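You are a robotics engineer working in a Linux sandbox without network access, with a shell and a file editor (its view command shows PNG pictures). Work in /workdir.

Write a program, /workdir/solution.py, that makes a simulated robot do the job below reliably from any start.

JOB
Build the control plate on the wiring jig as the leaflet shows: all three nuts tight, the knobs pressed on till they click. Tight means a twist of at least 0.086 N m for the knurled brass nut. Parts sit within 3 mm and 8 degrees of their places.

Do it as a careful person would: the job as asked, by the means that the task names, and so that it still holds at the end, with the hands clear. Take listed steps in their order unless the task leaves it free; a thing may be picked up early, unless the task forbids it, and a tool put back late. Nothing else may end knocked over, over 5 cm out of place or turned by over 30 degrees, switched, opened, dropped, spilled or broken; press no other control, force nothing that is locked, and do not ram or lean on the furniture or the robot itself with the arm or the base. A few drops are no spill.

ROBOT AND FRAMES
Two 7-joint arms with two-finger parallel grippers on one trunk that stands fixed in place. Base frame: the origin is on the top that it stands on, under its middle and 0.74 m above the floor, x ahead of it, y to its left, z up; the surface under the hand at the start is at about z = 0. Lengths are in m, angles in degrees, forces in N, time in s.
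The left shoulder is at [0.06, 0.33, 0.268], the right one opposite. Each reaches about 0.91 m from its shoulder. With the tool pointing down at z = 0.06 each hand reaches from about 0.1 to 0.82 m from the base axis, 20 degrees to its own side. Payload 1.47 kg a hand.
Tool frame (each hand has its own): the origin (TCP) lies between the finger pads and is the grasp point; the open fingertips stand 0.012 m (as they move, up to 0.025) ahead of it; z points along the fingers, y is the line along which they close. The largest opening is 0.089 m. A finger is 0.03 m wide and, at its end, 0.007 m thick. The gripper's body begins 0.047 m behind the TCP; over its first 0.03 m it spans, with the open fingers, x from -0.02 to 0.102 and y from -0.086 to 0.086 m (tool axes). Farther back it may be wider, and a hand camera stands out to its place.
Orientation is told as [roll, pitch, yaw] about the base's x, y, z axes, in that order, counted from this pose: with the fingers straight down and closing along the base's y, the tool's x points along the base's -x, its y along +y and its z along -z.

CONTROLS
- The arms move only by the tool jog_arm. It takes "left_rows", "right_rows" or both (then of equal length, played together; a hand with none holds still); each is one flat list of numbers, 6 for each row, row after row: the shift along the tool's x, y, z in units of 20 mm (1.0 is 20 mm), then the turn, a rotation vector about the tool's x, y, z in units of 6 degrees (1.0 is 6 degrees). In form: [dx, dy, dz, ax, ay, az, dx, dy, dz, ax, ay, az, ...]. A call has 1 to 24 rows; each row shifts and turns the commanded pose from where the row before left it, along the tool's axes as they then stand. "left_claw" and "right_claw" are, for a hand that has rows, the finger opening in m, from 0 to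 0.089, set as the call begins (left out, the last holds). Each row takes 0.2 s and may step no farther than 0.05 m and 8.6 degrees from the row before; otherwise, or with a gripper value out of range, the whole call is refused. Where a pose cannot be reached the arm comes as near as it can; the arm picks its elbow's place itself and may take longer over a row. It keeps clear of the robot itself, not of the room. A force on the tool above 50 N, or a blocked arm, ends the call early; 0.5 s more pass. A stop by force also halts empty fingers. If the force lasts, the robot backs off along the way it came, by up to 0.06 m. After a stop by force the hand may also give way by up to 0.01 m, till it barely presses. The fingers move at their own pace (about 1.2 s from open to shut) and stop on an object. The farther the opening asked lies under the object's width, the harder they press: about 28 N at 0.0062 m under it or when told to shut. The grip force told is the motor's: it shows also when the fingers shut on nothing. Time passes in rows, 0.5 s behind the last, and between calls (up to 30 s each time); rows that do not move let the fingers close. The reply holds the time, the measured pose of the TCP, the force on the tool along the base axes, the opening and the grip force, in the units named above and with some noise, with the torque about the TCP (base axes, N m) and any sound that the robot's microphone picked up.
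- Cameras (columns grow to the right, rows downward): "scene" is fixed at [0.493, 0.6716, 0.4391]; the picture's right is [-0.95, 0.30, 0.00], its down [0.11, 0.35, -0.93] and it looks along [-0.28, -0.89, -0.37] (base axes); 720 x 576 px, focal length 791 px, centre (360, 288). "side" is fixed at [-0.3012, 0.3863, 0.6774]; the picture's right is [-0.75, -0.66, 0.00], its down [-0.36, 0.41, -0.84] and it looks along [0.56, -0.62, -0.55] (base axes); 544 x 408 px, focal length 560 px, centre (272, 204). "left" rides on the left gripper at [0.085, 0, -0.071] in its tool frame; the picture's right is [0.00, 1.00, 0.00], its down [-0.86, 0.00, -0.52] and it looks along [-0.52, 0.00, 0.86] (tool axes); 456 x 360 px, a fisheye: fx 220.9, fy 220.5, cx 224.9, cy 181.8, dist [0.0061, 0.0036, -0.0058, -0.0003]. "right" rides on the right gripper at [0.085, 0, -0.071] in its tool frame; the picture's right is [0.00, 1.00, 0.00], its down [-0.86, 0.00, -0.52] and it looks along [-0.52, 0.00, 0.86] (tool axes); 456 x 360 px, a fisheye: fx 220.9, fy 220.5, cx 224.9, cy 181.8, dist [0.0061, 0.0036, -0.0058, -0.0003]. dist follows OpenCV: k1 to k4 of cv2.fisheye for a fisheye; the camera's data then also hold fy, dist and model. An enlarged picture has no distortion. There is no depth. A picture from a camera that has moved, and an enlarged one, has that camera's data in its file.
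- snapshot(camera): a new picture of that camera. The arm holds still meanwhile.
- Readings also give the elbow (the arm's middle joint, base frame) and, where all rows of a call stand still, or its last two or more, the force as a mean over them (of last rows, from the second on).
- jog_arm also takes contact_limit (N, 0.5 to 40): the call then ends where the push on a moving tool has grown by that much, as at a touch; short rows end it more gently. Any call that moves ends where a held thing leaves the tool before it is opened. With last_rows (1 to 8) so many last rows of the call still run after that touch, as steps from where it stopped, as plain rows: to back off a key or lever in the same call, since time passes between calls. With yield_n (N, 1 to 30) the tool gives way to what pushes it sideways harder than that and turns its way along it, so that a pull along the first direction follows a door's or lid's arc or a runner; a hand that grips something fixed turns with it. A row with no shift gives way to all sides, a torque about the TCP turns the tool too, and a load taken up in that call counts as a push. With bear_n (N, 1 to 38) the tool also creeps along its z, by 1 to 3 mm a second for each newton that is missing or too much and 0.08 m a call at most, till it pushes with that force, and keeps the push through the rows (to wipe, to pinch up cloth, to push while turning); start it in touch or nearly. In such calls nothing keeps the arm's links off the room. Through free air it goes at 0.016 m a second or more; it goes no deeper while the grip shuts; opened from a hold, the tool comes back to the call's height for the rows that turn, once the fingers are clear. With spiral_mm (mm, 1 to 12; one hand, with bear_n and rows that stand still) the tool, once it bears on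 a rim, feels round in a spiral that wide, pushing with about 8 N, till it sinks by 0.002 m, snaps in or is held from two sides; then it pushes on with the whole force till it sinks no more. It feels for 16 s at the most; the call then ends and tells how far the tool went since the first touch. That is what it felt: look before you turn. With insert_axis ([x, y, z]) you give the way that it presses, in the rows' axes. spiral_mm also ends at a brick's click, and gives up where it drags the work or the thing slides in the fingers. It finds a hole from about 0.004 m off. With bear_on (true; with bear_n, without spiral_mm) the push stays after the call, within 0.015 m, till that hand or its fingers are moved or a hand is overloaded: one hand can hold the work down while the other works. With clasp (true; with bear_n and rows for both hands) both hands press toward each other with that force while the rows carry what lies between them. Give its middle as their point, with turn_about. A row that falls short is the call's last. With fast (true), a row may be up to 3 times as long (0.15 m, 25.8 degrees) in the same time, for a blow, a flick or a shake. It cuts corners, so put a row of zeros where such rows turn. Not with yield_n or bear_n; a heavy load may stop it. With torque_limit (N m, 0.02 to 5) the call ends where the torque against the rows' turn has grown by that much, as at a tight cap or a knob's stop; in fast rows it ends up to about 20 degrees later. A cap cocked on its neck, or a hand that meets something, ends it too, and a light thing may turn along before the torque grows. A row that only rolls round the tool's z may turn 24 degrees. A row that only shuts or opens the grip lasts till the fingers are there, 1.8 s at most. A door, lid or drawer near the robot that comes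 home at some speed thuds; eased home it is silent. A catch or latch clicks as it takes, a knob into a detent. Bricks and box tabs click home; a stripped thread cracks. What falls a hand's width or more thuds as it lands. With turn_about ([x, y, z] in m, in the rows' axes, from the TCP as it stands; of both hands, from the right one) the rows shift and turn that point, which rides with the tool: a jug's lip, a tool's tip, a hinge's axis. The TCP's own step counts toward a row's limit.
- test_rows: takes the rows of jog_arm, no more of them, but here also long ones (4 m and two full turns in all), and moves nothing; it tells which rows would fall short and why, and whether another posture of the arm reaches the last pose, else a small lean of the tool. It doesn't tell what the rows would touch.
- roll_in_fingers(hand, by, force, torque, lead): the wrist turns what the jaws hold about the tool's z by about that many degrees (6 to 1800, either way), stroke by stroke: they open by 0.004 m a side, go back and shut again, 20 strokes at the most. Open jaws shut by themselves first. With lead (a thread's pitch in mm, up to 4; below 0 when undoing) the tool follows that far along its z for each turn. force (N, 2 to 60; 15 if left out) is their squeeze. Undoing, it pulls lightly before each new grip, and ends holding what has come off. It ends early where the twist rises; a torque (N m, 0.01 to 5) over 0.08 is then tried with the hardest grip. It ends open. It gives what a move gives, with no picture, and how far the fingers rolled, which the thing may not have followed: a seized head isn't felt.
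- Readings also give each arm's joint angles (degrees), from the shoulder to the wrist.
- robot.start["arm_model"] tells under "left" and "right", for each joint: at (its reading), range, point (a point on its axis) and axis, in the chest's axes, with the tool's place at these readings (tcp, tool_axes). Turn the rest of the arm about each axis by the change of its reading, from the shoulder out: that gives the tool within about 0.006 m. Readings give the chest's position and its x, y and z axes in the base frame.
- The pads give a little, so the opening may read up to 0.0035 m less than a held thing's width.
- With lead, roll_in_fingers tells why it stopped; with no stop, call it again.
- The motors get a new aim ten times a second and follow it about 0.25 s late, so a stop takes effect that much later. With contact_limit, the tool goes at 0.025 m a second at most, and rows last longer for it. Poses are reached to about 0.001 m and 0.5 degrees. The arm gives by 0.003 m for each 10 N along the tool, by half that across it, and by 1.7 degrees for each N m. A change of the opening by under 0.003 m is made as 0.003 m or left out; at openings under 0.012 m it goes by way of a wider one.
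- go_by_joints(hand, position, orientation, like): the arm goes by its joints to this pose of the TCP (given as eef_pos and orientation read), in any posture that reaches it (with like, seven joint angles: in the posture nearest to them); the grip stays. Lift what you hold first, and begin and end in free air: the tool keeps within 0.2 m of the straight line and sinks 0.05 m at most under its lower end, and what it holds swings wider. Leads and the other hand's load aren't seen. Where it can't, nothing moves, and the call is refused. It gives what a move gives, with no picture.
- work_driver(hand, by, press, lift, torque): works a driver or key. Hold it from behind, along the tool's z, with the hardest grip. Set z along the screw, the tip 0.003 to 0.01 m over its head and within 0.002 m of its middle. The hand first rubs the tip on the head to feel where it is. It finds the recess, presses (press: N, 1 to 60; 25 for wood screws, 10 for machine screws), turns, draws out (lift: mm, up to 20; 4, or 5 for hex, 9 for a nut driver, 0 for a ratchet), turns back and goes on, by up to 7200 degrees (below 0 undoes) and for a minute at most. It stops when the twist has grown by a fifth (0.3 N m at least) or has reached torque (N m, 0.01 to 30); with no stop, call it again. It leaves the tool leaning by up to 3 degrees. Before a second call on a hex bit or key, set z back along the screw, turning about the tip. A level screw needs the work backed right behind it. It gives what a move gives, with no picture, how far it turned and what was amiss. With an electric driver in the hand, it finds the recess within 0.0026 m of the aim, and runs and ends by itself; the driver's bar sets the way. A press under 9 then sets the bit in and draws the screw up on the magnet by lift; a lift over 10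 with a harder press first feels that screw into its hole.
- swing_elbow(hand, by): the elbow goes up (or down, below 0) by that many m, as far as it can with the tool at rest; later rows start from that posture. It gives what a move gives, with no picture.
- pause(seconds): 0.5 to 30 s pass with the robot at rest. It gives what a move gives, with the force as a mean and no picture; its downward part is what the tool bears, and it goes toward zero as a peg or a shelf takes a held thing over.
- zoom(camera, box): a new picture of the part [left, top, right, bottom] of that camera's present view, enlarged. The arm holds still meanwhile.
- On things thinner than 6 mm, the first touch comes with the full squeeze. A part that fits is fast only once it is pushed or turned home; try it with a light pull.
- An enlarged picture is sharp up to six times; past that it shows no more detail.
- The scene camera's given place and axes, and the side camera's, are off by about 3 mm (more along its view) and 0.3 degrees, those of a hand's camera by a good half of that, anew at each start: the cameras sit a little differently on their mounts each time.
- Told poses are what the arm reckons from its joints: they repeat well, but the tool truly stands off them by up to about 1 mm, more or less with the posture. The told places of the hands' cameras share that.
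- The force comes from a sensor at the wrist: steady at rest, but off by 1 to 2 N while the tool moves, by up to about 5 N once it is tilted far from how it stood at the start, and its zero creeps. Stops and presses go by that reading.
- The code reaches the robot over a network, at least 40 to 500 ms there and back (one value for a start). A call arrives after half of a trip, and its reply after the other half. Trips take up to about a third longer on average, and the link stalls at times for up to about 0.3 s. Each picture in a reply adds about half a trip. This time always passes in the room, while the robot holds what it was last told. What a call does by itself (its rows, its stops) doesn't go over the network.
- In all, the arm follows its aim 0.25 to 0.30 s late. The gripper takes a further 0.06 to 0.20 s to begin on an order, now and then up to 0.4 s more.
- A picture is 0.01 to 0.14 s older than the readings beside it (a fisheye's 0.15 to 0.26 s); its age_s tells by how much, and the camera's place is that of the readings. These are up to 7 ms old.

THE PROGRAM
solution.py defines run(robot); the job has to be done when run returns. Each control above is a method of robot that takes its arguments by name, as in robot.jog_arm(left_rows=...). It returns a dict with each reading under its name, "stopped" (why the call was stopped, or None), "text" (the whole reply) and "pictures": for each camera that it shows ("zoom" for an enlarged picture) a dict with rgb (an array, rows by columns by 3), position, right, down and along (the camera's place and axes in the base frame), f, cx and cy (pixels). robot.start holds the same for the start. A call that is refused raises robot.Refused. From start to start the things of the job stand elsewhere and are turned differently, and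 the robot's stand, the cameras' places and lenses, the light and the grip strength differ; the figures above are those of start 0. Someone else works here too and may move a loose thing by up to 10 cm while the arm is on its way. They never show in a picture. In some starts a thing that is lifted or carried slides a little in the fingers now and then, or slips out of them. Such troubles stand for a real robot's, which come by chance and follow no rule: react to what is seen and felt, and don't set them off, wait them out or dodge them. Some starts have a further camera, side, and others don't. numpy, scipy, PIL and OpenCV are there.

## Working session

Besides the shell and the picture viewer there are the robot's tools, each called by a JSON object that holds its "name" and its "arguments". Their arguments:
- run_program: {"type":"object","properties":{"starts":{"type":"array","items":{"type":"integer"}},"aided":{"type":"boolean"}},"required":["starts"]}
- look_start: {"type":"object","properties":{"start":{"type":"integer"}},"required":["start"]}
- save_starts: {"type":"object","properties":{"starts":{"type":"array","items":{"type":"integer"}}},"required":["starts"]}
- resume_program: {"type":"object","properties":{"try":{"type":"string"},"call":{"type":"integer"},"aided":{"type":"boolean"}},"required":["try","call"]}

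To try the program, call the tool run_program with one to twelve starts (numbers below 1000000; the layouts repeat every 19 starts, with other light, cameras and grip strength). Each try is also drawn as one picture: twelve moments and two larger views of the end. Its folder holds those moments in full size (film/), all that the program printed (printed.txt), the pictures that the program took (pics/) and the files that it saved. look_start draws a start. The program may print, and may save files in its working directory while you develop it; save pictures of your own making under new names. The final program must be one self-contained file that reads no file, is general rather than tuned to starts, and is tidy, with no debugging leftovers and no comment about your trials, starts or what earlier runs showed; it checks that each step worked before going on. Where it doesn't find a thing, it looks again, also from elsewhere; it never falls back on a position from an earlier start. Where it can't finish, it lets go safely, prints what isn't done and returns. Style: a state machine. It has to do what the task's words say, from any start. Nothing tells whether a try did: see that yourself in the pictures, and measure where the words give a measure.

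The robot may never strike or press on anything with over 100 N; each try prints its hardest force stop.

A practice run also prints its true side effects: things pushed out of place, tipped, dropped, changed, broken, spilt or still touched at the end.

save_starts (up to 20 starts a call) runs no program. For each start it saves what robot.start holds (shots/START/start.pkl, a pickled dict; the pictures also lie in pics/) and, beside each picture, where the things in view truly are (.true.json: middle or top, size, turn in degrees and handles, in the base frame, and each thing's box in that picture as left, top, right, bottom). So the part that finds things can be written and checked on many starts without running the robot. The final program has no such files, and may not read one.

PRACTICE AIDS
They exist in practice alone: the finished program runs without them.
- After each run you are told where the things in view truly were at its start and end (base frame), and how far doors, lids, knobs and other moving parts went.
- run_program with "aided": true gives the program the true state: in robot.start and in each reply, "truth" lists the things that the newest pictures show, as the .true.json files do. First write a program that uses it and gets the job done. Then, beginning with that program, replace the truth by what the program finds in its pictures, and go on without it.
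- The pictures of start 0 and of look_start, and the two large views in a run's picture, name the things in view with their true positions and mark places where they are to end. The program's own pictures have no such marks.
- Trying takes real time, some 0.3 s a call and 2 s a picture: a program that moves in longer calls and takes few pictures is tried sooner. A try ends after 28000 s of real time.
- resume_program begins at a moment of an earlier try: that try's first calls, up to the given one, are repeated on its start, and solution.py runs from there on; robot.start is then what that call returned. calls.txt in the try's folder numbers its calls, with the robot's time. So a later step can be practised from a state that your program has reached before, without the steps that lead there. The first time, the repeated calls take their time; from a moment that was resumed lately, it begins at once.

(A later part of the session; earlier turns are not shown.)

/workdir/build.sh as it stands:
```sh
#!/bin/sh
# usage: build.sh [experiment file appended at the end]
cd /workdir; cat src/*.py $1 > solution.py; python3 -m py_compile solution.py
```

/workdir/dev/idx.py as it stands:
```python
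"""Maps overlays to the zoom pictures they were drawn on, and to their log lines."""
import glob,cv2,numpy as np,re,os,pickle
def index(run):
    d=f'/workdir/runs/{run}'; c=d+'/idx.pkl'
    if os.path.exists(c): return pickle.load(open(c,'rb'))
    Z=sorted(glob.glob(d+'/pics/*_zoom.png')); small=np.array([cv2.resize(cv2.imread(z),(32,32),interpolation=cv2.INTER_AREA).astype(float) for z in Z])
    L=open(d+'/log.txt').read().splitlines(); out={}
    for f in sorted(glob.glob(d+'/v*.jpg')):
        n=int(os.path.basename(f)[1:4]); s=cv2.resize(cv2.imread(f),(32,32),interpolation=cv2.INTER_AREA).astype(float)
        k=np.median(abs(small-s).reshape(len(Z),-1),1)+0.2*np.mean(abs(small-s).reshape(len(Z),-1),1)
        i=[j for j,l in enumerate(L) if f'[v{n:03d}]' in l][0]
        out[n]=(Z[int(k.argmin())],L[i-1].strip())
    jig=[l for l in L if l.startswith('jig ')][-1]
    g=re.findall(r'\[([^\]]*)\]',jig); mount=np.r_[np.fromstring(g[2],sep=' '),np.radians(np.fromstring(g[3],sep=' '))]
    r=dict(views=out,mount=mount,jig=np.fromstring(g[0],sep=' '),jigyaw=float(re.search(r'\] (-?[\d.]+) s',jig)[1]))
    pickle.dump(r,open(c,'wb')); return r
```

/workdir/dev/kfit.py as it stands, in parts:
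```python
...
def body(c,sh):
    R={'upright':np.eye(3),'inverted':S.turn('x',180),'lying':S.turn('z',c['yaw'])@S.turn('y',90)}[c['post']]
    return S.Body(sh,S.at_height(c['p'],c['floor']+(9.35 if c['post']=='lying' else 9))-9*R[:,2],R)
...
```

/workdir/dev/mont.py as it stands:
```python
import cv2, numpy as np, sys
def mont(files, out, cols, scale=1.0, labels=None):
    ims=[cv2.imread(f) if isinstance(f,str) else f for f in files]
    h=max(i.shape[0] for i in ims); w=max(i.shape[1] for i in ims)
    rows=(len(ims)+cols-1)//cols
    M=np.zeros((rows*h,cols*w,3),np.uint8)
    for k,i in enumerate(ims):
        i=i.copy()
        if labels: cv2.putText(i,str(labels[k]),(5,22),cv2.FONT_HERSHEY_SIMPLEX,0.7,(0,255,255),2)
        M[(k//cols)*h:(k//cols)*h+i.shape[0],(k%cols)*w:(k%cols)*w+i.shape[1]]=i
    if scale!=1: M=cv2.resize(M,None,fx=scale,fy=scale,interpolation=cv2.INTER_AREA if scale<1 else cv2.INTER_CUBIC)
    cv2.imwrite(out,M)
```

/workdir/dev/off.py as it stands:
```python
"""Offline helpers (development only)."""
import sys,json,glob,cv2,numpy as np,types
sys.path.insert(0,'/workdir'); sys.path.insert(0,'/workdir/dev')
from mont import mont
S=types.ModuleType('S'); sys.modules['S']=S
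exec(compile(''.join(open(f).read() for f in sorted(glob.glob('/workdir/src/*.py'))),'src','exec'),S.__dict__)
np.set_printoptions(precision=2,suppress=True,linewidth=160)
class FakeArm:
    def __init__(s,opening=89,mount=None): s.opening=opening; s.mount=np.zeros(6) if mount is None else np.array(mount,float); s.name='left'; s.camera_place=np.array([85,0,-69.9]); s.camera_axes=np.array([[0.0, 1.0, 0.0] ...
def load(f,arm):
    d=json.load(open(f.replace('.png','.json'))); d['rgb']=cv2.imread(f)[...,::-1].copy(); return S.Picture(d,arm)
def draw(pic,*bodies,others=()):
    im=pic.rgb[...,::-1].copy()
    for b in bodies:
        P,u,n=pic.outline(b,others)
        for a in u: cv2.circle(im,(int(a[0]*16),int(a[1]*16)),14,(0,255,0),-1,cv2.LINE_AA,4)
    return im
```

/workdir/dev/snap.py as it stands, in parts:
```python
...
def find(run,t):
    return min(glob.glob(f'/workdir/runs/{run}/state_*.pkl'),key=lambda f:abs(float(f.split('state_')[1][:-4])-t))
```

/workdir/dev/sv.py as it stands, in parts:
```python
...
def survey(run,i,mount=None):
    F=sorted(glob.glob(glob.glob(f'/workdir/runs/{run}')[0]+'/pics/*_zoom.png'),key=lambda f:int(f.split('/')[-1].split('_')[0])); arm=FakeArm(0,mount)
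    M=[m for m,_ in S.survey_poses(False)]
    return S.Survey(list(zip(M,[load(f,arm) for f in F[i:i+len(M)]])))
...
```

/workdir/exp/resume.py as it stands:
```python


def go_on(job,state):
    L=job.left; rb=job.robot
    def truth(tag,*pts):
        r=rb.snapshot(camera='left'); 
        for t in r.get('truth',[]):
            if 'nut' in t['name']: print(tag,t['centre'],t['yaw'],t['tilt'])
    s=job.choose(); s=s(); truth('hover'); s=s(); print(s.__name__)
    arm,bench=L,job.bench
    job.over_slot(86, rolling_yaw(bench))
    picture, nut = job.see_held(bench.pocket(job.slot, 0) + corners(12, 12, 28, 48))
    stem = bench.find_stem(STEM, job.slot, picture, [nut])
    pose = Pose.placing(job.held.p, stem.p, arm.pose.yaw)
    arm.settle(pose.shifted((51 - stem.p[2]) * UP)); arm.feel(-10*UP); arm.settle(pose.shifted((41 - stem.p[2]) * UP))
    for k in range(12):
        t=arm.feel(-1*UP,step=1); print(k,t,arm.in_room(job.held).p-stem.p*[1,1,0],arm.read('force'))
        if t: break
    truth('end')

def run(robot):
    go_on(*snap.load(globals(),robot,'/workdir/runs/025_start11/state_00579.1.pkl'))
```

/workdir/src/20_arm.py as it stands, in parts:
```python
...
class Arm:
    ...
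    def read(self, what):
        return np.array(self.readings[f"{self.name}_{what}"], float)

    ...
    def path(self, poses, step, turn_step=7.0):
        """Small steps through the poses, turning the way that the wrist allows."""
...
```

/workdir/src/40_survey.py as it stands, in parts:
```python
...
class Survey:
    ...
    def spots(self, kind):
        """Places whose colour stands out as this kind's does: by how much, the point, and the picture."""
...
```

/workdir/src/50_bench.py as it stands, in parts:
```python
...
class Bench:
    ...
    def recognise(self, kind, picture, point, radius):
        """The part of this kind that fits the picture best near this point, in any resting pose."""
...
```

```bash
cd /workdir && ls runs | tail -30 && cat dev/lg.py && cat dev/rs.py && cat dev/snap.py && python3 dev/lg.py 025_start17 0 2000 | cut -c1-200 | head -120
```

```text
018_start12
018_start13
018_start15
018_start2
018_start3
018_start4
018_start6
018_start9
019_start1
019_start12
020_start0
020_start5
021_start0
022_start0
022_start1
022_start12
022_start15
022_start5
022_start9
023_start9
024_start9
025_start11
025_start14
025_start17
025_start2
025_start3
025_start4
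025_start7
025_start8
026_start11
"""lg.py RUN from_t to_t : compact log"""
import sys,glob,re
f=glob.glob(f'/workdir/runs/{sys.argv[1]}/log.txt')[0]; a=float(sys.argv[2]); b=float(sys.argv[3]) if len(sys.argv)>3 else 1e9
t=0; out=[]
for l in open(f):
    l=re.sub(r'\s+',' ',l.strip()).replace('[ ','[').replace(' ]',']')
    m=re.match(r'--- (\w+) t=(\d+)',l)
    if m: t=int(m[2]); l=f'<{m[1]} {t}>'
    if not a<=t<=b or l.startswith(('<choose','boards')): continue
    if l.startswith('[v') and out: out[-1]+=' '+l
    elif out and out[-1].endswith('>'): out[-1]+=' '+l
    else: out.append(l)
print('\n'.join(x[:230] for x in out))
"""rs.py RUN TIME [exp.py] : builds a solution.py that goes on from the snapshot nearest to that time"""
import sys,os; sys.path.insert(0,'/workdir/dev'); import snap
f=snap.find(sys.argv[1],float(sys.argv[2])); t=float(f.split('state_')[1][:-4])
calls=[l.split() for l in open(f'/workdir/runs/{sys.argv[1]}/calls.txt') if l[0].isdigit()]
n=min((c for c in calls if c[3] not in('zoom','test_rows')),key=lambda c:abs(float(c[1])-t))
body=open(sys.argv[3]).read() if len(sys.argv)>3 else 'def go_on(job,state): job.run(getattr(job,state))\n'
open('/workdir/exp/resume.py','w').write(f'\n\n{body}\ndef run(robot):\n    go_on(*snap.load(globals(),robot,{f!r}))\n')
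os.system('/workdir/build.sh exp/resume.py'); print('snapshot',t,'call',n)
"""Snapshots of the Job for resume_program (development only)."""
import pickle,gzip,glob
class P(pickle.Pickler):
    def persistent_id(s,o):
        if o is s.robot: return 'robot'
        return s.names.get(id(o))
class U(pickle.Unpickler):
    def persistent_load(s,n): return s.robot if n=='robot' else s.G[n]
def save(G,job,state):
    pics=job.left.readings.pop('pictures',None); survey,job.last_survey=job.last_survey,None
    with gzip.open(f"state_{job.left.readings['clock']:07.1f}.pkl",'wb',1) as f:
        p=P(f); p.robot=job.robot; p.names={id(v):k for k,v in G.items() if (isinstance(v,type) and v.__module__==G['__name__']) or isinstance(v,(G['Shape'],G['Body']))}
        p.dump((job,state))
    job.last_survey=survey
def load(G,robot,f):
    u=U(gzip.open(f)); u.G=G; u.robot=robot; job,state=u.load()
    if robot is not None: job.left.readings.update({k:v for k,v in robot.start.items() if k!='pictures'})
    return job,state
def find(run,t):
    return min(glob.glob(f'/workdir/runs/{run}/state_*.pkl'),key=lambda f:abs(float(f.split('state_')[1][:-4])-t))
<prepare 0> <survey 7> <calibrate 48> jig [305.5 -71.2 22.1] -179.7 s0.94 [0.89, 0.84, 0.85, 0.81, 0.79, 0.84] [1.3 -1.4 1.8] [0. -0.2 -0.1]
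<take_stock 80> plate upright [429.4 -49.9 15.2] yaw 2 floor 14.1 s0.90
knob upright [164.9 -121.4 9.] yaw 0 floor 0.0 s0.75
knob upright [497.1 -64.7 9.] yaw 0 floor 0.0 s0.78
knob upright [438. -269.9 23.] yaw 0 floor 14.0 s0.85
pot upright [399.3 220.6 18.6] yaw 45 floor 0.0 s0.70
pot upright [218.5 -63. 18.6] yaw -158 floor 0.0 s0.72
pot upright [226.2 -110.6 18.6] yaw -92 floor 0.0 s0.73
nut upright [368. -211.1 17.] yaw 0 floor 14.0 s0.90
nut upright [469.3 -222.9 17.] yaw 0 floor 14.0 s0.89
nut upright [418.7 -217. 17.] yaw 0 floor 14.0 s0.91
<approach 80> grasp left pot [226.2 -110.6 38.9] yaw 90 tilt 0 open 19.0 cost 0.0
look pot upright [226.5 -109.8 18.6] moved [0.4 0.8 0.] yaw -91 floor 0.0 s0.88 [v001]
grasp left pot [226.5 -109.8 38.9] yaw 90 tilt 0 open 19.0 cost 0.0
<take 90> at grasp off [0.7 -0.5 0.4]
width 8.8
<fit_pot 101> move stopped in row 6 (left hand): the held thing left the tool; the commanded pose is now the measured one [246.7 -100.3 108.] [246.7 -100.3 108.] 0
TROUBLE in fit_pot: the left arm was stopped: stopped in row 6 (left hand): the held thing left the tool; the commanded pose is now the measured one
<recover 103> seated? pot 0 off [-0.4 -1.4 0.] lean 0.5 yaw -1.6 s0.36 [v002]
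seated? pot -1 off [-0.4 -1.3 0.] lean 0.6 yaw -1.1 s0.37 [v003]
seated? pot 1 off [-0.9 -1.6 0.] lean 0.6 yaw -1.1 s0.35 [v004]
<survey 117> <take_stock 161> plate upright [429.2 -50.1 15.2] yaw 2 floor 14.1 s0.90
knob upright [164.3 -121. 9.] yaw 0 floor 0.0 s0.71
knob upright [497.1 -64.9 9.] yaw 0 floor 0.0 s0.77
knob upright [438. -270.1 23.] yaw 0 floor 14.0 s0.85
knob lying [532.9 291.8 9.4] yaw -73 floor 0.0 s0.35
knob lying [405.9 278.7 9.4] yaw 161 floor 0.0 s0.43
pot upright [215.8 -57.2 18.6] yaw -154 floor 0.0 s0.73
pot upright [399. 220.9 18.6] yaw 45 floor 0.0 s0.76
nut upright [367.6 -209.6 24.] yaw 0 floor 21.0 s0.87
nut upright [469.1 -222.4 17.] yaw 0 floor 14.0 s0.93
nut upright [418.4 -216.5 17.] yaw 0 floor 14.0 s0.86
<approach 161> grasp left pot [215.8 -57.2 38.9] yaw 30 tilt 0 open 19.0 cost 0.1
look pot upright [216.2 -56.8 18.6] moved [0.4 0.4 -0.] yaw -154 floor 0.0 s0.80 [v005]
grasp left pot [216.2 -56.8 38.9] yaw 30 tilt 0 open 19.0 cost 0.0
<take 170> at grasp off [-0.1 0.3 0.5]
width 8.8
<fit_pot 182> held [-0.5 -0.3 39.3] moved [-0.4 -0.3 -0.] lean 0.4 yaw -178.5 s0.67 [v006]
lowered to 13.1 touch True off [0.1 0.2]
seated? pot 0 off [0.4 -0.9 -0.] lean 0.2 yaw -1.6 s0.81 [v007]
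<approach 200> grasp left pot [399.1 221.1 44.6] yaw 60 tilt -22 open 19.0 cost 12.2
look pot lying [395.4 237.2 12.1] moved [-3.6 16.3 -6.5] yaw -92 floor 0.0 s0.14 [v008]
TROUBLE in approach: the pot is no longer at [399. 221. 19.]
<recover 205> seated? pot 0 off [0.1 -0.3 -0.1] lean 0.3 yaw 0.8 s0.78 [v009]
seated? pot -1 off [-0.3 -1.4 0.] lean 0.7 yaw -1.1 s0.37 [v010]
seated? pot 1 off [-0.7 -1.2 0.] lean 0.3 yaw -1.5 s0.38 [v011]
<survey 220> <take_stock 264> plate upright [429.4 -50.1 15.2] yaw 2 floor 14.1 s0.90
knob upright [165.1 -121.5 9.] yaw 0 floor 0.0 s0.75
knob upright [496.9 -65. 9.] yaw 0 floor 0.0 s0.76
knob upright [438.4 -270.3 23.] yaw 0 floor 14.0 s0.82
knob lying [547.6 287.4 9.4] yaw -45 floor 0.0 s0.35
pot upright [303.4 218.4 18.6] yaw 51 floor 0.0 s0.73
nut upright [469.6 -223.3 17.] yaw 0 floor 14.0 s0.86
nut upright [368.3 -211.5 17.] yaw 0 floor 14.0 s0.91
nut upright [419. -217.4 17.] yaw 0 floor 14.0 s0.91
<approach 264> grasp left pot [303.4 218.4 38.9] yaw 225 tilt 0 open 19.0 cost 0.5
look pot upright [303.3 218.3 18.6] moved [-0.2 -0.1 -0.] yaw 50 floor 0.0 s0.84 [v012]
grasp left pot [303.3 218.3 38.9] yaw 225 tilt 0 open 19.0 cost 0.0
<take 279> at grasp off [0.3 0.4 0.6]
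width 8.8
<fit_pot 292> held [-0.8 -0.7 39.4] moved [-0.4 -0.6 -0.] lean 0.9 yaw 176.7 s0.65 [v013]
lowered to 25.2 touch True off [0.2 0.5]
spiral to 23.6 off [0.1 -1.1] None
TROUBLE in fit_pot: the pot does not go into its pocket
<recover 328> <set_down 330> TROUBLE in set_down: the fingers do not hold the pot: they are 5.6 mm apart
<recover 330> <set_down 331> TROUBLE in set_down: the fingers do not hold the pot: they are 5.6 mm apart
<recover 331> <set_down 332> TROUBLE in set_down: the fingers do not hold the pot: they are 5.6 mm apart
<recover 332> <set_down 333> TROUBLE in set_down: the fingers do not hold the pot: they are 5.6 mm apart
<recover 333> <set_down 334> TROUBLE in set_down: the fingers do not hold the pot: they are 5.6 mm apart
<recover 334> <set_down 336> TROUBLE in set_down: the fingers do not hold the pot: they are 5.6 mm apart
<recover 336> <set_down 337> TROUBLE in set_down: the fingers do not hold the pot: they are 5.6 mm apart
<recover 337> <set_down 338> TROUBLE in set_down: the fingers do not hold the pot: they are 5.6 mm apart
<recover 338> <set_down 339> TROUBLE in set_down: the fingers do not hold the pot: they are 5.6 mm apart
<give_up 339>
```

```bash
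cd /workdir && ls runs/025_start17 runs/025_start17/film | head -70; cat dev/vv.py; python3 dev/vv.py 025_start17 2 3 4 5 9 13 -c3 -s0.9
```

```text
runs/025_start17:
calls.txt
film
film.png
log.txt
pics
printed.txt
solution.py
state_00079.7.pkl
state_00103.1.pkl
state_00160.8.pkl
state_00199.6.pkl
state_00205.1.pkl
state_00264.1.pkl
state_00328.0.pkl
state_00329.7.pkl
state_00330.9.pkl
state_00332.1.pkl
state_00333.3.pkl
state_00334.5.pkl
state_00335.7.pkl
state_00336.9.pkl
state_00338.1.pkl
v001_look.jpg
v002_seat.jpg
v003_seat.jpg
v004_seat.jpg
v005_look.jpg
v006_held.jpg
v007_seat.jpg
v008_look.jpg
v009_seat.jpg
v010_seat.jpg
v011_seat.jpg
v012_look.jpg
v013_held.jpg

runs/025_start17/film:
00_0s.png
01_27s.png
02_44s.png
03_66s.png
04_85s.png
05_108s.png
06_128s.png
07_160s.png
08_188s.png
09_236s.png
10_278s.png
11_346s.png
"""vv.py RUN ids... [-cN] [-sF] : montage of a run's overlays -> view/m1.png"""
import sys,glob,cv2,numpy as np
run=glob.glob(f'/workdir/runs/{sys.argv[1]}')[0]; cols=3; sc=1.0; ims=[]
for a in sys.argv[2:]:
    if a.startswith('-c'): cols=int(a[2:]); continue
    if a.startswith('-s'): sc=float(a[2:]); continue
    r=run
    if ':' in a: r,a=a.split(':'); r=glob.glob(f'/workdir/runs/{r}')[0]
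    f=glob.glob(f'{r}/v{int(a):03d}_*.jpg')[0]; im=cv2.resize(cv2.imread(f),(456,456))
    im=np.clip(255*(im/255.)**0.75,0,255).astype(np.uint8)
    cv2.putText(im,r.split('/')[-1][4:]+' '+f.split('/')[-1][:-4],(4,18),0,.6,(0,255,255),2); ims.append(im)
while len(ims)%cols: ims.append(ims[0]*0)
im=np.vstack([np.hstack(ims[i:i+cols]) for i in range(0,len(ims),cols)])
cv2.imwrite('/workdir/view/m1.png',cv2.resize(im,None,fx=sc,fy=sc,interpolation=cv2.INTER_AREA))
```

View /workdir/view/m1.png

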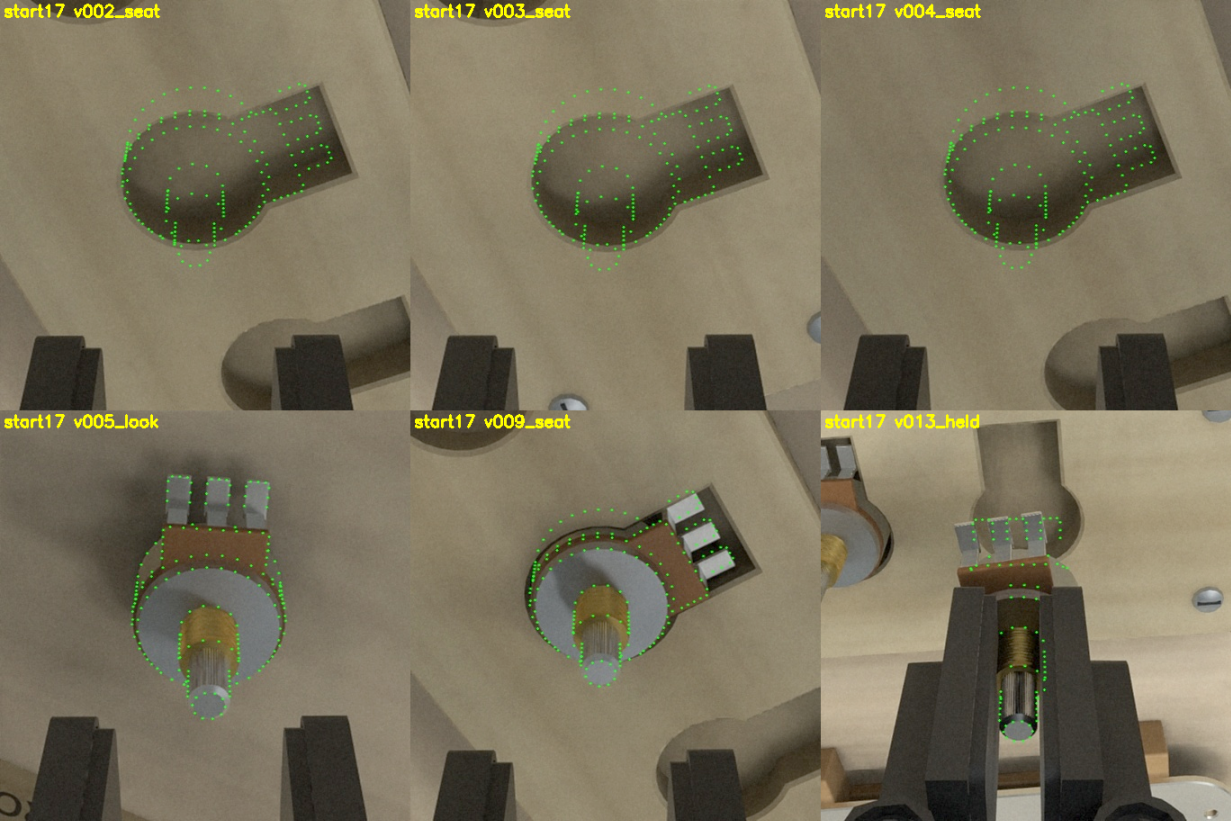

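```bash
cd /workdir && cat runs/025_start17/printed.txt | head -30; ls runs/025_start17/pics | head -60; cat dev/raw.py; cat dev/sv.py
```

```text
Trouble in fit_pot: the left arm was stopped: stopped in row 6 (left hand): the held thing left the tool; the commanded pose is now the measured one
Trouble in approach: the pot is no longer at [399. 221.  19.]
Trouble in fit_pot: the pot does not go into its pocket
Trouble in set_down: the fingers do not hold the pot: they are 5.6 mm apart
Trouble in set_down: the fingers do not hold the pot: they are 5.6 mm apart
Trouble in set_down: the fingers do not hold the pot: they are 5.6 mm apart
Trouble in set_down: the fingers do not hold the pot: they are 5.6 mm apart
Trouble in set_down: the fingers do not hold the pot: they are 5.6 mm apart
Trouble in set_down: the fingers do not hold the pot: they are 5.6 mm apart
Trouble in set_down: the fingers do not hold the pot: they are 5.6 mm apart
Trouble in set_down: the fingers do not hold the pot: they are 5.6 mm apart
Trouble in set_down: the fingers do not hold the pot: they are 5.6 mm apart
Not done: 2 pots not in the jig; 1 plate not on the pots; 3 nuts not tight; 3 knobs not clicked
000_left.json
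000_left.png
000_right.json
000_right.png
000_scene.json
000_scene.png
000_side.json
000_side.png
007_zoom.json
007_zoom.png
011_zoom.json
011_zoom.png
014_zoom.json
014_zoom.png
018_zoom.json
018_zoom.png
021_zoom.json
021_zoom.png
025_zoom.json
025_zoom.png
028_zoom.json
028_zoom.png
032_zoom.json
032_zoom.png
036_zoom.json
036_zoom.png
039_zoom.json
039_zoom.png
043_zoom.json
043_zoom.png
046_zoom.json
046_zoom.png
050_zoom.json
050_zoom.png
053_zoom.json
053_zoom.png
058_zoom.json
058_zoom.png
062_zoom.json
062_zoom.png
066_zoom.json
066_zoom.png
071_zoom.json
071_zoom.png
076_zoom.json
076_zoom.png
095_zoom.json
095_zoom.png
099_zoom.json
099_zoom.png
104_zoom.json
104_zoom.png
110_zoom.json
110_zoom.png
113_zoom.json
113_zoom.png
117_zoom.json
117_zoom.png
120_zoom.json
120_zoom.png
"""raw.py RUN:overlay ... : raw zoom pictures behind the overlays, centre-cropped and brightened"""
import sys; sys.path.insert(0,'/workdir/dev')
from idx import *
ims=[]; cols=3; crop=0; gamma=0.55
for a in sys.argv[1:]:
    if a.startswith('-c'): cols=int(a[2:]); continue
    if a.startswith('-k'): crop=int(a[2:]); continue
    if a.startswith('-g'): gamma=float(a[2:]); continue
    r,n=a.split(':'); z,_=index(r)['views'][int(n)]; im=cv2.imread(z)
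    if crop: im=im[crop:-crop,crop:-crop]
    im=cv2.resize(im,(440,440),interpolation=cv2.INTER_CUBIC); im=np.clip(255*(im/255.)**gamma,0,255).astype(np.uint8)
    cv2.putText(im,a,(4,18),0,.6,(0,0,255),2); ims.append(im)
while len(ims)%cols: ims.append(ims[0]*0)
cv2.imwrite('/workdir/view/m1.png',np.vstack([np.hstack(ims[i:i+cols]) for i in range(0,len(ims),cols)]))
"""sv.py RUN:first_zoom_index ... : survey mosaics"""
import sys; sys.path.insert(0,'/workdir/dev')
from off import *
def survey(run,i,mount=None):
    F=sorted(glob.glob(glob.glob(f'/workdir/runs/{run}')[0]+'/pics/*_zoom.png'),key=lambda f:int(f.split('/')[-1].split('_')[0])); arm=FakeArm(0,mount)
    M=[m for m,_ in S.survey_poses(False)]
    return S.Survey(list(zip(M,[load(f,arm) for f in F[i:i+len(M)]])))
def mosaic(sv):
    whole=np.zeros(S.MAP_SIZE+(3,),np.float32)
    for p,w,logs,shown in sv.patches(0): whole[w][shown]=np.exp(logs[shown])-10
    return np.clip(255*(np.clip(whole[...,::-1],0,255)/255)**.75,0,255).astype(np.uint8)[::-1,::-1].copy()
if __name__=='__main__':
    ims=[mosaic(survey(a.split(':')[0],int(a.split(':')[1]))) for a in sys.argv[1:]]
    if len(ims)%2 and len(ims)>1: ims.append(ims[0]*0)
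    im=np.vstack([np.hstack(ims[i:i+2]) for i in range(0,len(ims),2)]); k=.75 if len(ims)>1 else 1
    cv2.imwrite('view/m1.png',cv2.resize(im,None,fx=k,fy=k,interpolation=cv2.INTER_AREA))
```

```bash
cd /workdir && python3 - <<'E'
import glob,cv2,numpy as np
F=sorted(glob.glob('runs/025_start17/pics/*_zoom.png'),key=lambda f:int(f.split('/')[-1].split('_')[0]))
print([f.split('/')[-1][:3] for f in F][20:36])
E
python3 dev/sv.py 025_start17:22 && python3 -c "
import cv2
im=cv2.imread('/workdir/view/m1.png'); print(im.shape)
c=im[200:560,300:660]; cv2.imwrite('/workdir/view/m1.png',cv2.resize(c,None,fx=2.2,fy=2.2,interpolation=cv2.INTER_CUBIC))"
```

```text
['099', '104', '110', '113', '117', '120', '124', '127', '131', '134', '138', '141', '144', '148', '153', '165']
(680, 900, 3)
```

View /workdir/view/m1.png

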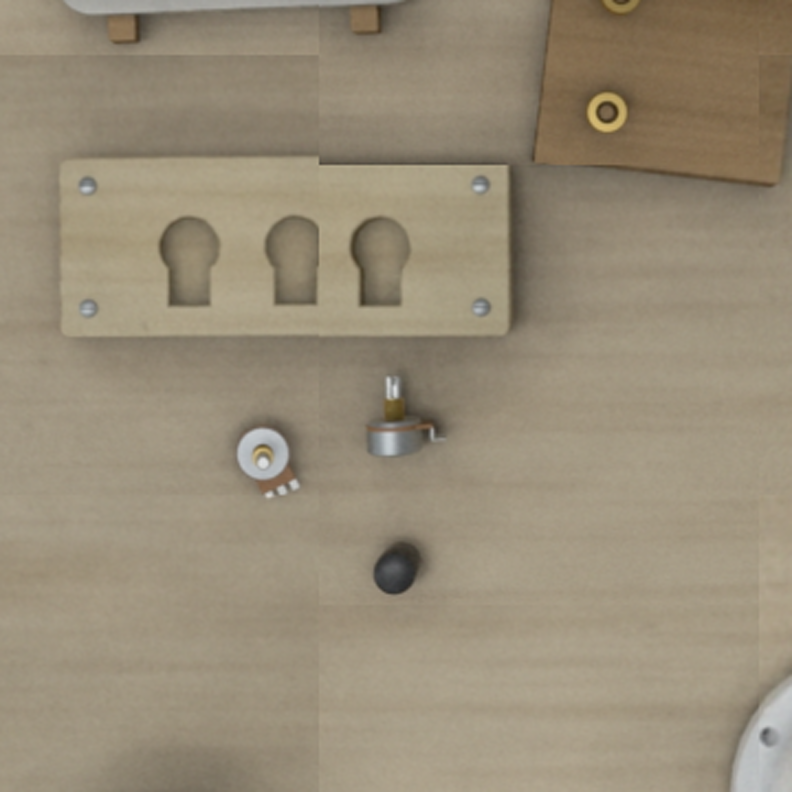

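```bash
cd /workdir && for r in runs/02[0-5]_*; do echo "== $r"; grep -h "left the tool" $r/log.txt | grep -v TROUBLE | cut -c1-30,120-220; grep -h "TROUBLE" $r/log.txt | cut -c1-110 | sort | uniq -c | sort -rn | head -4; done 2>/dev/null | cut -c1-170
```

```text
== runs/020_start0
     26 TROUBLE in fit_nut: the pot's stem is not in sight
      2 TROUBLE in tighten: the nut is not on its thread
      1 TROUBLE in fit_nut: the nut stays 1.5 mm too high
      1 TROUBLE in approach: the left arm was stopped: fell short
== runs/020_start5
     12 TROUBLE in approach: there is no way to take the nut at [380.  24.   3.]
      7 TROUBLE in approach: there is no way to take the nut at [379.  24.   3.]
      5 TROUBLE in approach: there is no way to take the nut at [379.  25.   3.]
      2 TROUBLE in survey: the left arm was stopped: fell short
== runs/021_start0
== runs/022_start0
      1 TROUBLE in take: the left arm was stopped: stopped in row 3 (left hand): the arm was blocked; the commanded po
      1 TROUBLE in survey: the left arm was stopped: it fell short
== runs/022_start1
move stopped in row 6 (left ha7 108.1] [213.1 -88.7 108.1] 0
      3 TROUBLE in fit_knob: the left arm was stopped: it fell short
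      2 TROUBLE in set_down: the left arm was stopped: it fell short
      1 TROUBLE in fit_nut: the left arm was stopped: stopped in row 6 (left hand): the held thing left the tool; the 
      1 TROUBLE in fit_knob: the knob is not on the shaft
== runs/022_start12
      4 TROUBLE in approach: there is no way to take the knob at [307. -68.   9.]
      2 TROUBLE in approach: there is no way to take the knob at [306. -68.   9.]
      1 TROUBLE in approach: there is no way to take the knob at [309. -67.   9.]
      1 TROUBLE in approach: there is no way to take the knob at [306. -67.   9.]
== runs/022_start15
      2 TROUBLE in press: the knob did not click
== runs/022_start5
move stopped in row 15 (left h06.6  108.9] [ 368.4 -206.6  108.9] 0
move stopped in row 1 (left ha4.    45.9] [ 263.3 -354.    45.9] 0
      2 TROUBLE in approach: the looks at the knob do not agree
      1 TROUBLE in roll: the nut did not come tight
      1 TROUBLE in press: the knob did not click
      1 TROUBLE in fit_nut: the left arm was stopped: stopped in row 15 (left hand): the held thing left the tool; the
== runs/022_start9
      7 TROUBLE in set_down: there is no place to put the pot
      1 TROUBLE in approach: the pot is no longer at [  42. -110.   19.]
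== runs/023_start9
== runs/024_start9
== runs/025_start11
move stopped in row 6 (left ha4.8  108. ] [ 317.8 -244.8  108. ] 0
      6 TROUBLE in recover: rows must be a list of 6 to 144 entries
      3 TROUBLE in roll: the nut did not come tight
      1 TROUBLE in roll: rows must be a list of 6 to 144 entries
      1 TROUBLE in give_up: rows must be a list of 6 to 144 entries
== runs/025_start14
     10 TROUBLE in choose: no pot is in sight
      1 TROUBLE in survey: the left arm was stopped: it fell short
      1 TROUBLE in straighten: the plate is not at its place
== runs/025_start17
move stopped in row 6 (left ha0.3  108. ] [ 246.7 -100.3  108. ] 0
      9 TROUBLE in set_down: the fingers do not hold the pot: they are 5.6 mm apart
      1 TROUBLE in fit_pot: the pot does not go into its pocket
      1 TROUBLE in fit_pot: the left arm was stopped: stopped in row 6 (left hand): the held thing left the tool; the 
      1 TROUBLE in approach: the pot is no longer at [399. 221.  19.]
== runs/025_start2
move stopped in row 1 (left ha4.9  102.4] [ 303.7 -114.9  102.4] 0
      2 TROUBLE in roll: the nut did not come tight
      1 TROUBLE in take: the fingers met something 9 mm above the grasp
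      1 TROUBLE in take: the fingers met something 3 mm above the grasp
      1 TROUBLE in roll: the left arm was stopped: stopped in row 1 (left hand): the held thing left the tool; the com
== runs/025_start3
      9 TROUBLE in choose: no pot is in sight
      1 TROUBLE in survey: the left arm was stopped: it fell short
      1 TROUBLE in straighten: the plate is not at its place
      1 TROUBLE in approach: the pot is no longer at [ 287. -115.   34.]
== runs/025_start4
move stopped in row 5 (left ha1.8  108.7] [ 284.9 -211.8  108.7] 0
      9 TROUBLE in choose: no pot is in sight
      1 TROUBLE in straighten: the plate is not at its place
      1 TROUBLE in fit_nut: the left arm was stopped: stopped in row 5 (left hand): the held thing left the tool; the 
      1 TROUBLE in approach: the pot is no longer at [274. 164.  19.]
== runs/025_start7
      8 TROUBLE in choose: no pot is in sight
      2 TROUBLE in recover: the left hand has no way to [ 255. -171.  108.]
      1 TROUBLE in survey: the left arm was stopped: it fell short
      1 TROUBLE in straighten: the plate is not at its place
== runs/025_start8
      1 TROUBLE in approach: the pot is no longer at [ 413. -168.   19.]
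```

```bash
cd /workdir && python3 dev/lg.py 025_start11 430 900 | cut -c1-220 | head -80
```

```text
<approach 515> grasp left nut [328.4 -273. 40.6] yaw 15 tilt 0 open 26.4 cost 5.4
look nut upright [326.7 -270.7 24.] moved [-1.6 2.3 7.] yaw 0 floor 21.0 s0.90 [v023]
grasp left nut [326.7 -270.7 47.6] yaw 15 tilt 0 open 26.4 cost 0.0
<take 520> at grasp off [0.6 1.1 0.4]
width 16.3
<fit_nut 533> move stopped in row 6 (left hand): the held thing left the tool; the commanded pose is now the measured one [317.8 -244.8 108.] [317.8 -244.8 108.] 0
TROUBLE in fit_nut: the left arm was stopped: stopped in row 6 (left hand): the held thing left the tool; the commanded pose is now the measured one
<recover 535> shaft s0.23
seated? nut -1 off [3.9 -0.4 -0.3] lean 0.0 yaw 179.8 s0.38 [v024]
shaft s0.68
seated? nut 1 off [-5.6 -3.7 4.2] lean 0.0 yaw 179.8 s0.35 [v025]
<survey 544> <take_stock 579> knob upright [336.9 -421.1 9.] yaw 0 floor 0.0 s0.81
knob lying [373.1 81.6 9.4] yaw -106 floor 0.0 s0.75
knob upright [297.5 -315. 23.] yaw 0 floor 14.0 s0.87
nut upright [227. -273.1 17.] yaw 0 floor 14.0 s0.94
nut upright [312.6 -281.4 17.] yaw 0 floor 14.0 s0.87
<approach 579> grasp left nut [312.6 -281.4 40.6] yaw 15 tilt 0 open 26.4 cost 5.4
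look nut upright [312.1 -281.2 17.] moved [-0.5 0.2 0.] yaw 0 floor 14.0 s0.99 [v026]
grasp left nut [312.1 -281.2 40.6] yaw 15 tilt 0 open 26.4 cost 5.4
<take 588> at grasp off [-0.3 0.2 -0.2]
width 16.3
<fit_nut 602> held [1.2 -0. 26.5] moved [1.2 -0. -0.] lean 0.3 yaw -176.3 s0.96 [v027]
stem [-1.1 0.6 0.] s0.85 [v028]
lowered to 30.7 touch False off [0.7 -0.1]
<roll 625> rolled 1180.0 at [-0.3 0.2 56.7] yaw -82 None
rolled 900.0 at [-0.5 1.6 57.5] yaw -83 None
rolled 1210.0 at [-1. 2. 56.3] yaw -33 None
rolled 950.0 at [-2.5 1.1 56.3] yaw -84 None
rolled 900.0 at [-2.9 0.8 56.8] yaw -84 None
shaft s0.76
seated? nut -1 off [-1.8 -1.1 0.5] lean 0.0 yaw 179.8 s0.91 [v029]
TROUBLE in roll: the nut did not come tight
```

```bash
cd /workdir && python3 dev/raw.py -k110 -g0.8 025_start11:23 025_start11:26 025_start11:27 025_start11:29 025_start11:22 025_start11:19
```

```text
(no output)
```

View /workdir/view/m1.png

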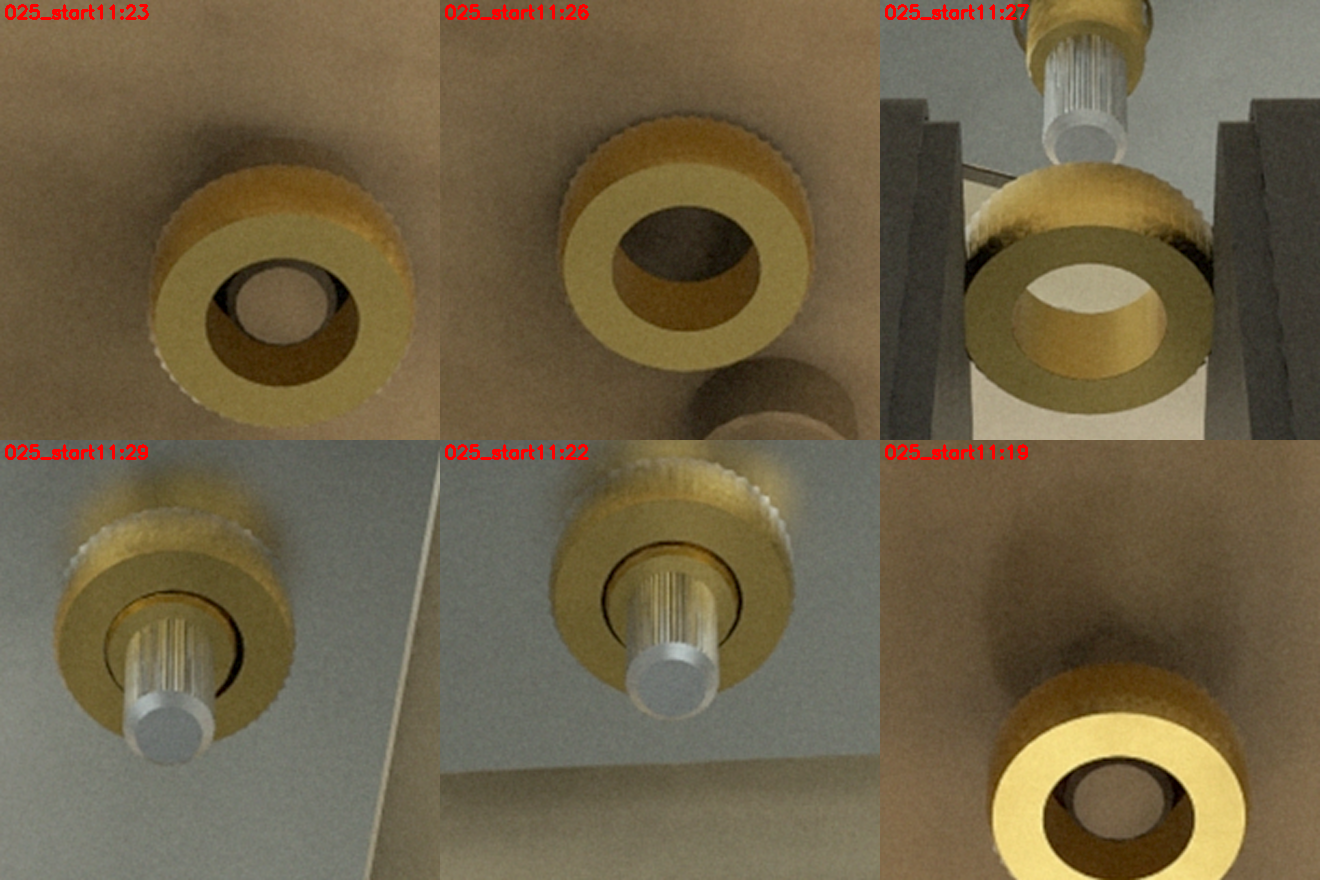

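```bash
cd /workdir && ./build.sh && cat dev/off.py dev/ed.py && cat > dev/t1.py <<'E'
import sys; sys.path.insert(0,'/workdir/dev')
from sv import *
import snap
job,_=snap.load(vars(S),None,snap.find('025_start17',160))
sv=survey('025_start17',22,job.left.mount)
for k in ('pot',):
    for s,p,pic in sv.spots(k)[:12]:
        t=job.bench.recognise(k,pic,p,7); print(k,round(s,2),p,t.posture,t.middle,round(t.body.yaw),round(t.score,2))
E
python3 dev/t1.py
```

```text
"""Offline helpers (development only)."""
import sys,json,glob,cv2,numpy as np,types
sys.path.insert(0,'/workdir'); sys.path.insert(0,'/workdir/dev')
from mont import mont
S=types.ModuleType('S'); sys.modules['S']=S
exec(compile(''.join(open(f).read() for f in sorted(glob.glob('/workdir/src/*.py'))),'src','exec'),S.__dict__)
np.set_printoptions(precision=2,suppress=True,linewidth=160)
class FakeArm:
    def __init__(s,opening=89,mount=None): s.opening=opening; s.mount=np.zeros(6) if mount is None else np.array(mount,float); s.name='left'; s.camera_place=np.array([85,0,-69.9]); s.camera_axes=np.array([[0.0, 1.0, 0.0], [-0.8553, 0.0, -0.5183], [-0.5183, 0.0, 0.8553]])
def load(f,arm):
    d=json.load(open(f.replace('.png','.json'))); d['rgb']=cv2.imread(f)[...,::-1].copy(); return S.Picture(d,arm)
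def draw(pic,*bodies,others=()):
    im=pic.rgb[...,::-1].copy()
    for b in bodies:
        P,u,n=pic.outline(b,others)
        for a in u: cv2.circle(im,(int(a[0]*16),int(a[1]*16)),14,(0,255,0),-1,cv2.LINE_AA,4)
    return im
def sub(p,*pairs):
    p='/workdir/src/'+p; s=open(p).read()
    for a,b in pairs:
        assert s.count(a)==1,(p,a,s.count(a)); s=s.replace(a,b)
    open(p,'w').write(s)
def between(p,a,b,new):
    p='/workdir/src/'+p; s=open(p).read(); i=s.index(a); j=s.index(b,i) if b else len(s); open(p,'w').write(s[:i]+new+s[j:])
pot 3.36 [ 442. -276.   12.] lying [ 436.73 -267.33   26.1 ] 167 0.35
pot 2.02 [215. -57.  12.] upright [215.82 -57.22  18.6 ] -154 0.73
pot 2.01 [399. 222.  12.] upright [398.99 220.89  18.6 ] 45 0.76
pot 1.51 [ 164. -121.   12.] upright [ 166.43 -120.2    18.6 ] -114 0.37
pot 1.28 [428.  17.  12.] upright [421.04  15.64  35.  ] -114 0.23
pot 1.25 [ 432. -115.   12.] upright [ 426.87 -123.67   35.  ] 155 0.28
pot 1.24 [498. -65.  12.] lying [494.52 -68.98  12.1 ] -178 0.42
pot 1.07 [ 222. -121.   12.] lying [ 222.5  -119.47   12.1 ] 180 0.45
```

```bash
cd /workdir && cat > dev/t2.py <<'E'
import sys; sys.path.insert(0,'/workdir/dev')
from off import *
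import snap
for run in sys.argv[1:]:
  print(run)
  for f in sorted(glob.glob(f'runs/{run}/state_*.pkl')):
    job,st=snap.load(vars(S),None,f); a=job.left
    print(f[-11:-4],st[:3],a.p.round().astype(int),a.read('joint angles').round().astype(int),(1000*a.read('elbow')).round().astype(int))
E
python3 dev/t2.py 025_start3 | awk 'NR%2==0 || NR>22'; grep -n "^move" runs/025_start{3,7,14}/log.txt; python3 -c "
import pickle; s=pickle.load(open('/workdir/shots/0/start.pkl','rb')); print([j['range'] for j in s['arm_model']['left']['joints']] if 'joints' in s['arm_model']['left'] else s['arm_model']['left'])"
```

```text
00072.5 cho [307 -68 200] [ 62   1  -4 120   0  58 -35] [ 91 279 560]
00148.3 cho [180 -80  59] [ 80   9  -6 138   2  33  12] [ 83 234 549]
00243.7 cho [178 -75  64] [ 72  14   1 127   3  51  11] [ 98 213 539]
00339.2 cho [305 -70 108] [ 62  10  -4 127   1  44 -32] [110 243 548]
00765.5 cho [305 -26 108] [ 33   4  22 135  -2  42  72] [105 277 558]
00962.1 rec [306 -71 108] [ 27  11  32 126  -9  44 -25] [138 259 547]
01026.2 rec [ 289 -114  102] [  30   27   27  106   10   63 -128] [200 220 507]
01132.1 rec [ 279 -195  276] [  51   27   14   74   10   88 -118] [162 185 507]
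01243.8 rec [ 279 -195  276] [  60   26    0   74   15   89 -121] [146 176 508]
01356.2 rec [ 278 -195  276] [  74   27  -19   74   23   90 -125] [125 164 506]
01469.6 rec [ 278 -195  276] [  89   31  -41   73   34   94 -131] [ 99 145 498]
01525.9 rec [ 264 -150  306] [ 106   27  -63   82   36   98 -136] [ 61 168 518]
runs/025_start3/log.txt:366:move None [ 277.7 -121.   277.2] [ 278.9 -195.   276.2] 0
runs/025_start7/log.txt:315:move None [ 278.3 -122.5  276.7] [ 278.9 -195.   276.2] 0
runs/025_start14/log.txt:342:move None [ 280.  -122.8  276.5] [ 278.9 -195.   276.2] 0
{'at': [33.94, 12.41, 9.14, 92.9, -2.05, 74.85, -136.58], 'range': [[-175.0, 175.0], [-116.0, 118.0], [-175.0, 175.0], [-3.0, 181.0], [-175.0, 175.0], [-95.0, 178.0], [-175.0, 175.0]], 'point': [[0.06, 0.33, 0.0], [0.06, 0.33, 0.0], [0.1122, 0.2949, 0.2862], [0.1496, 0.2597, 0.2751], [0.4064, 0.0206, 0.2603], [0.4064, 0.0206, 0.2603], [0.4616, -0.0316, 0.1633]], 'axis': [[0.0, 0.0, -1.0], [0.5583, 0.8296, 0.0], [-0.1782, 0.12, -0.9767], [0.6799, 0.7325, -0.0341], [-0.7014, 0.6632, 0.2613], [0.6871, 0.7266, 0.0003], [-0.0003, -0.0002, 1.0]], 'slides': [False, False, False, False, False, False, False], 'tcp': [0.4617, -0.0316, 0.0135], 'tool_axes': [[-1.0, -0.0003, -0.0003], [-0.0003, 1.0, 0.0002], [0.0003, 0.0002, -1.0]]}
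```

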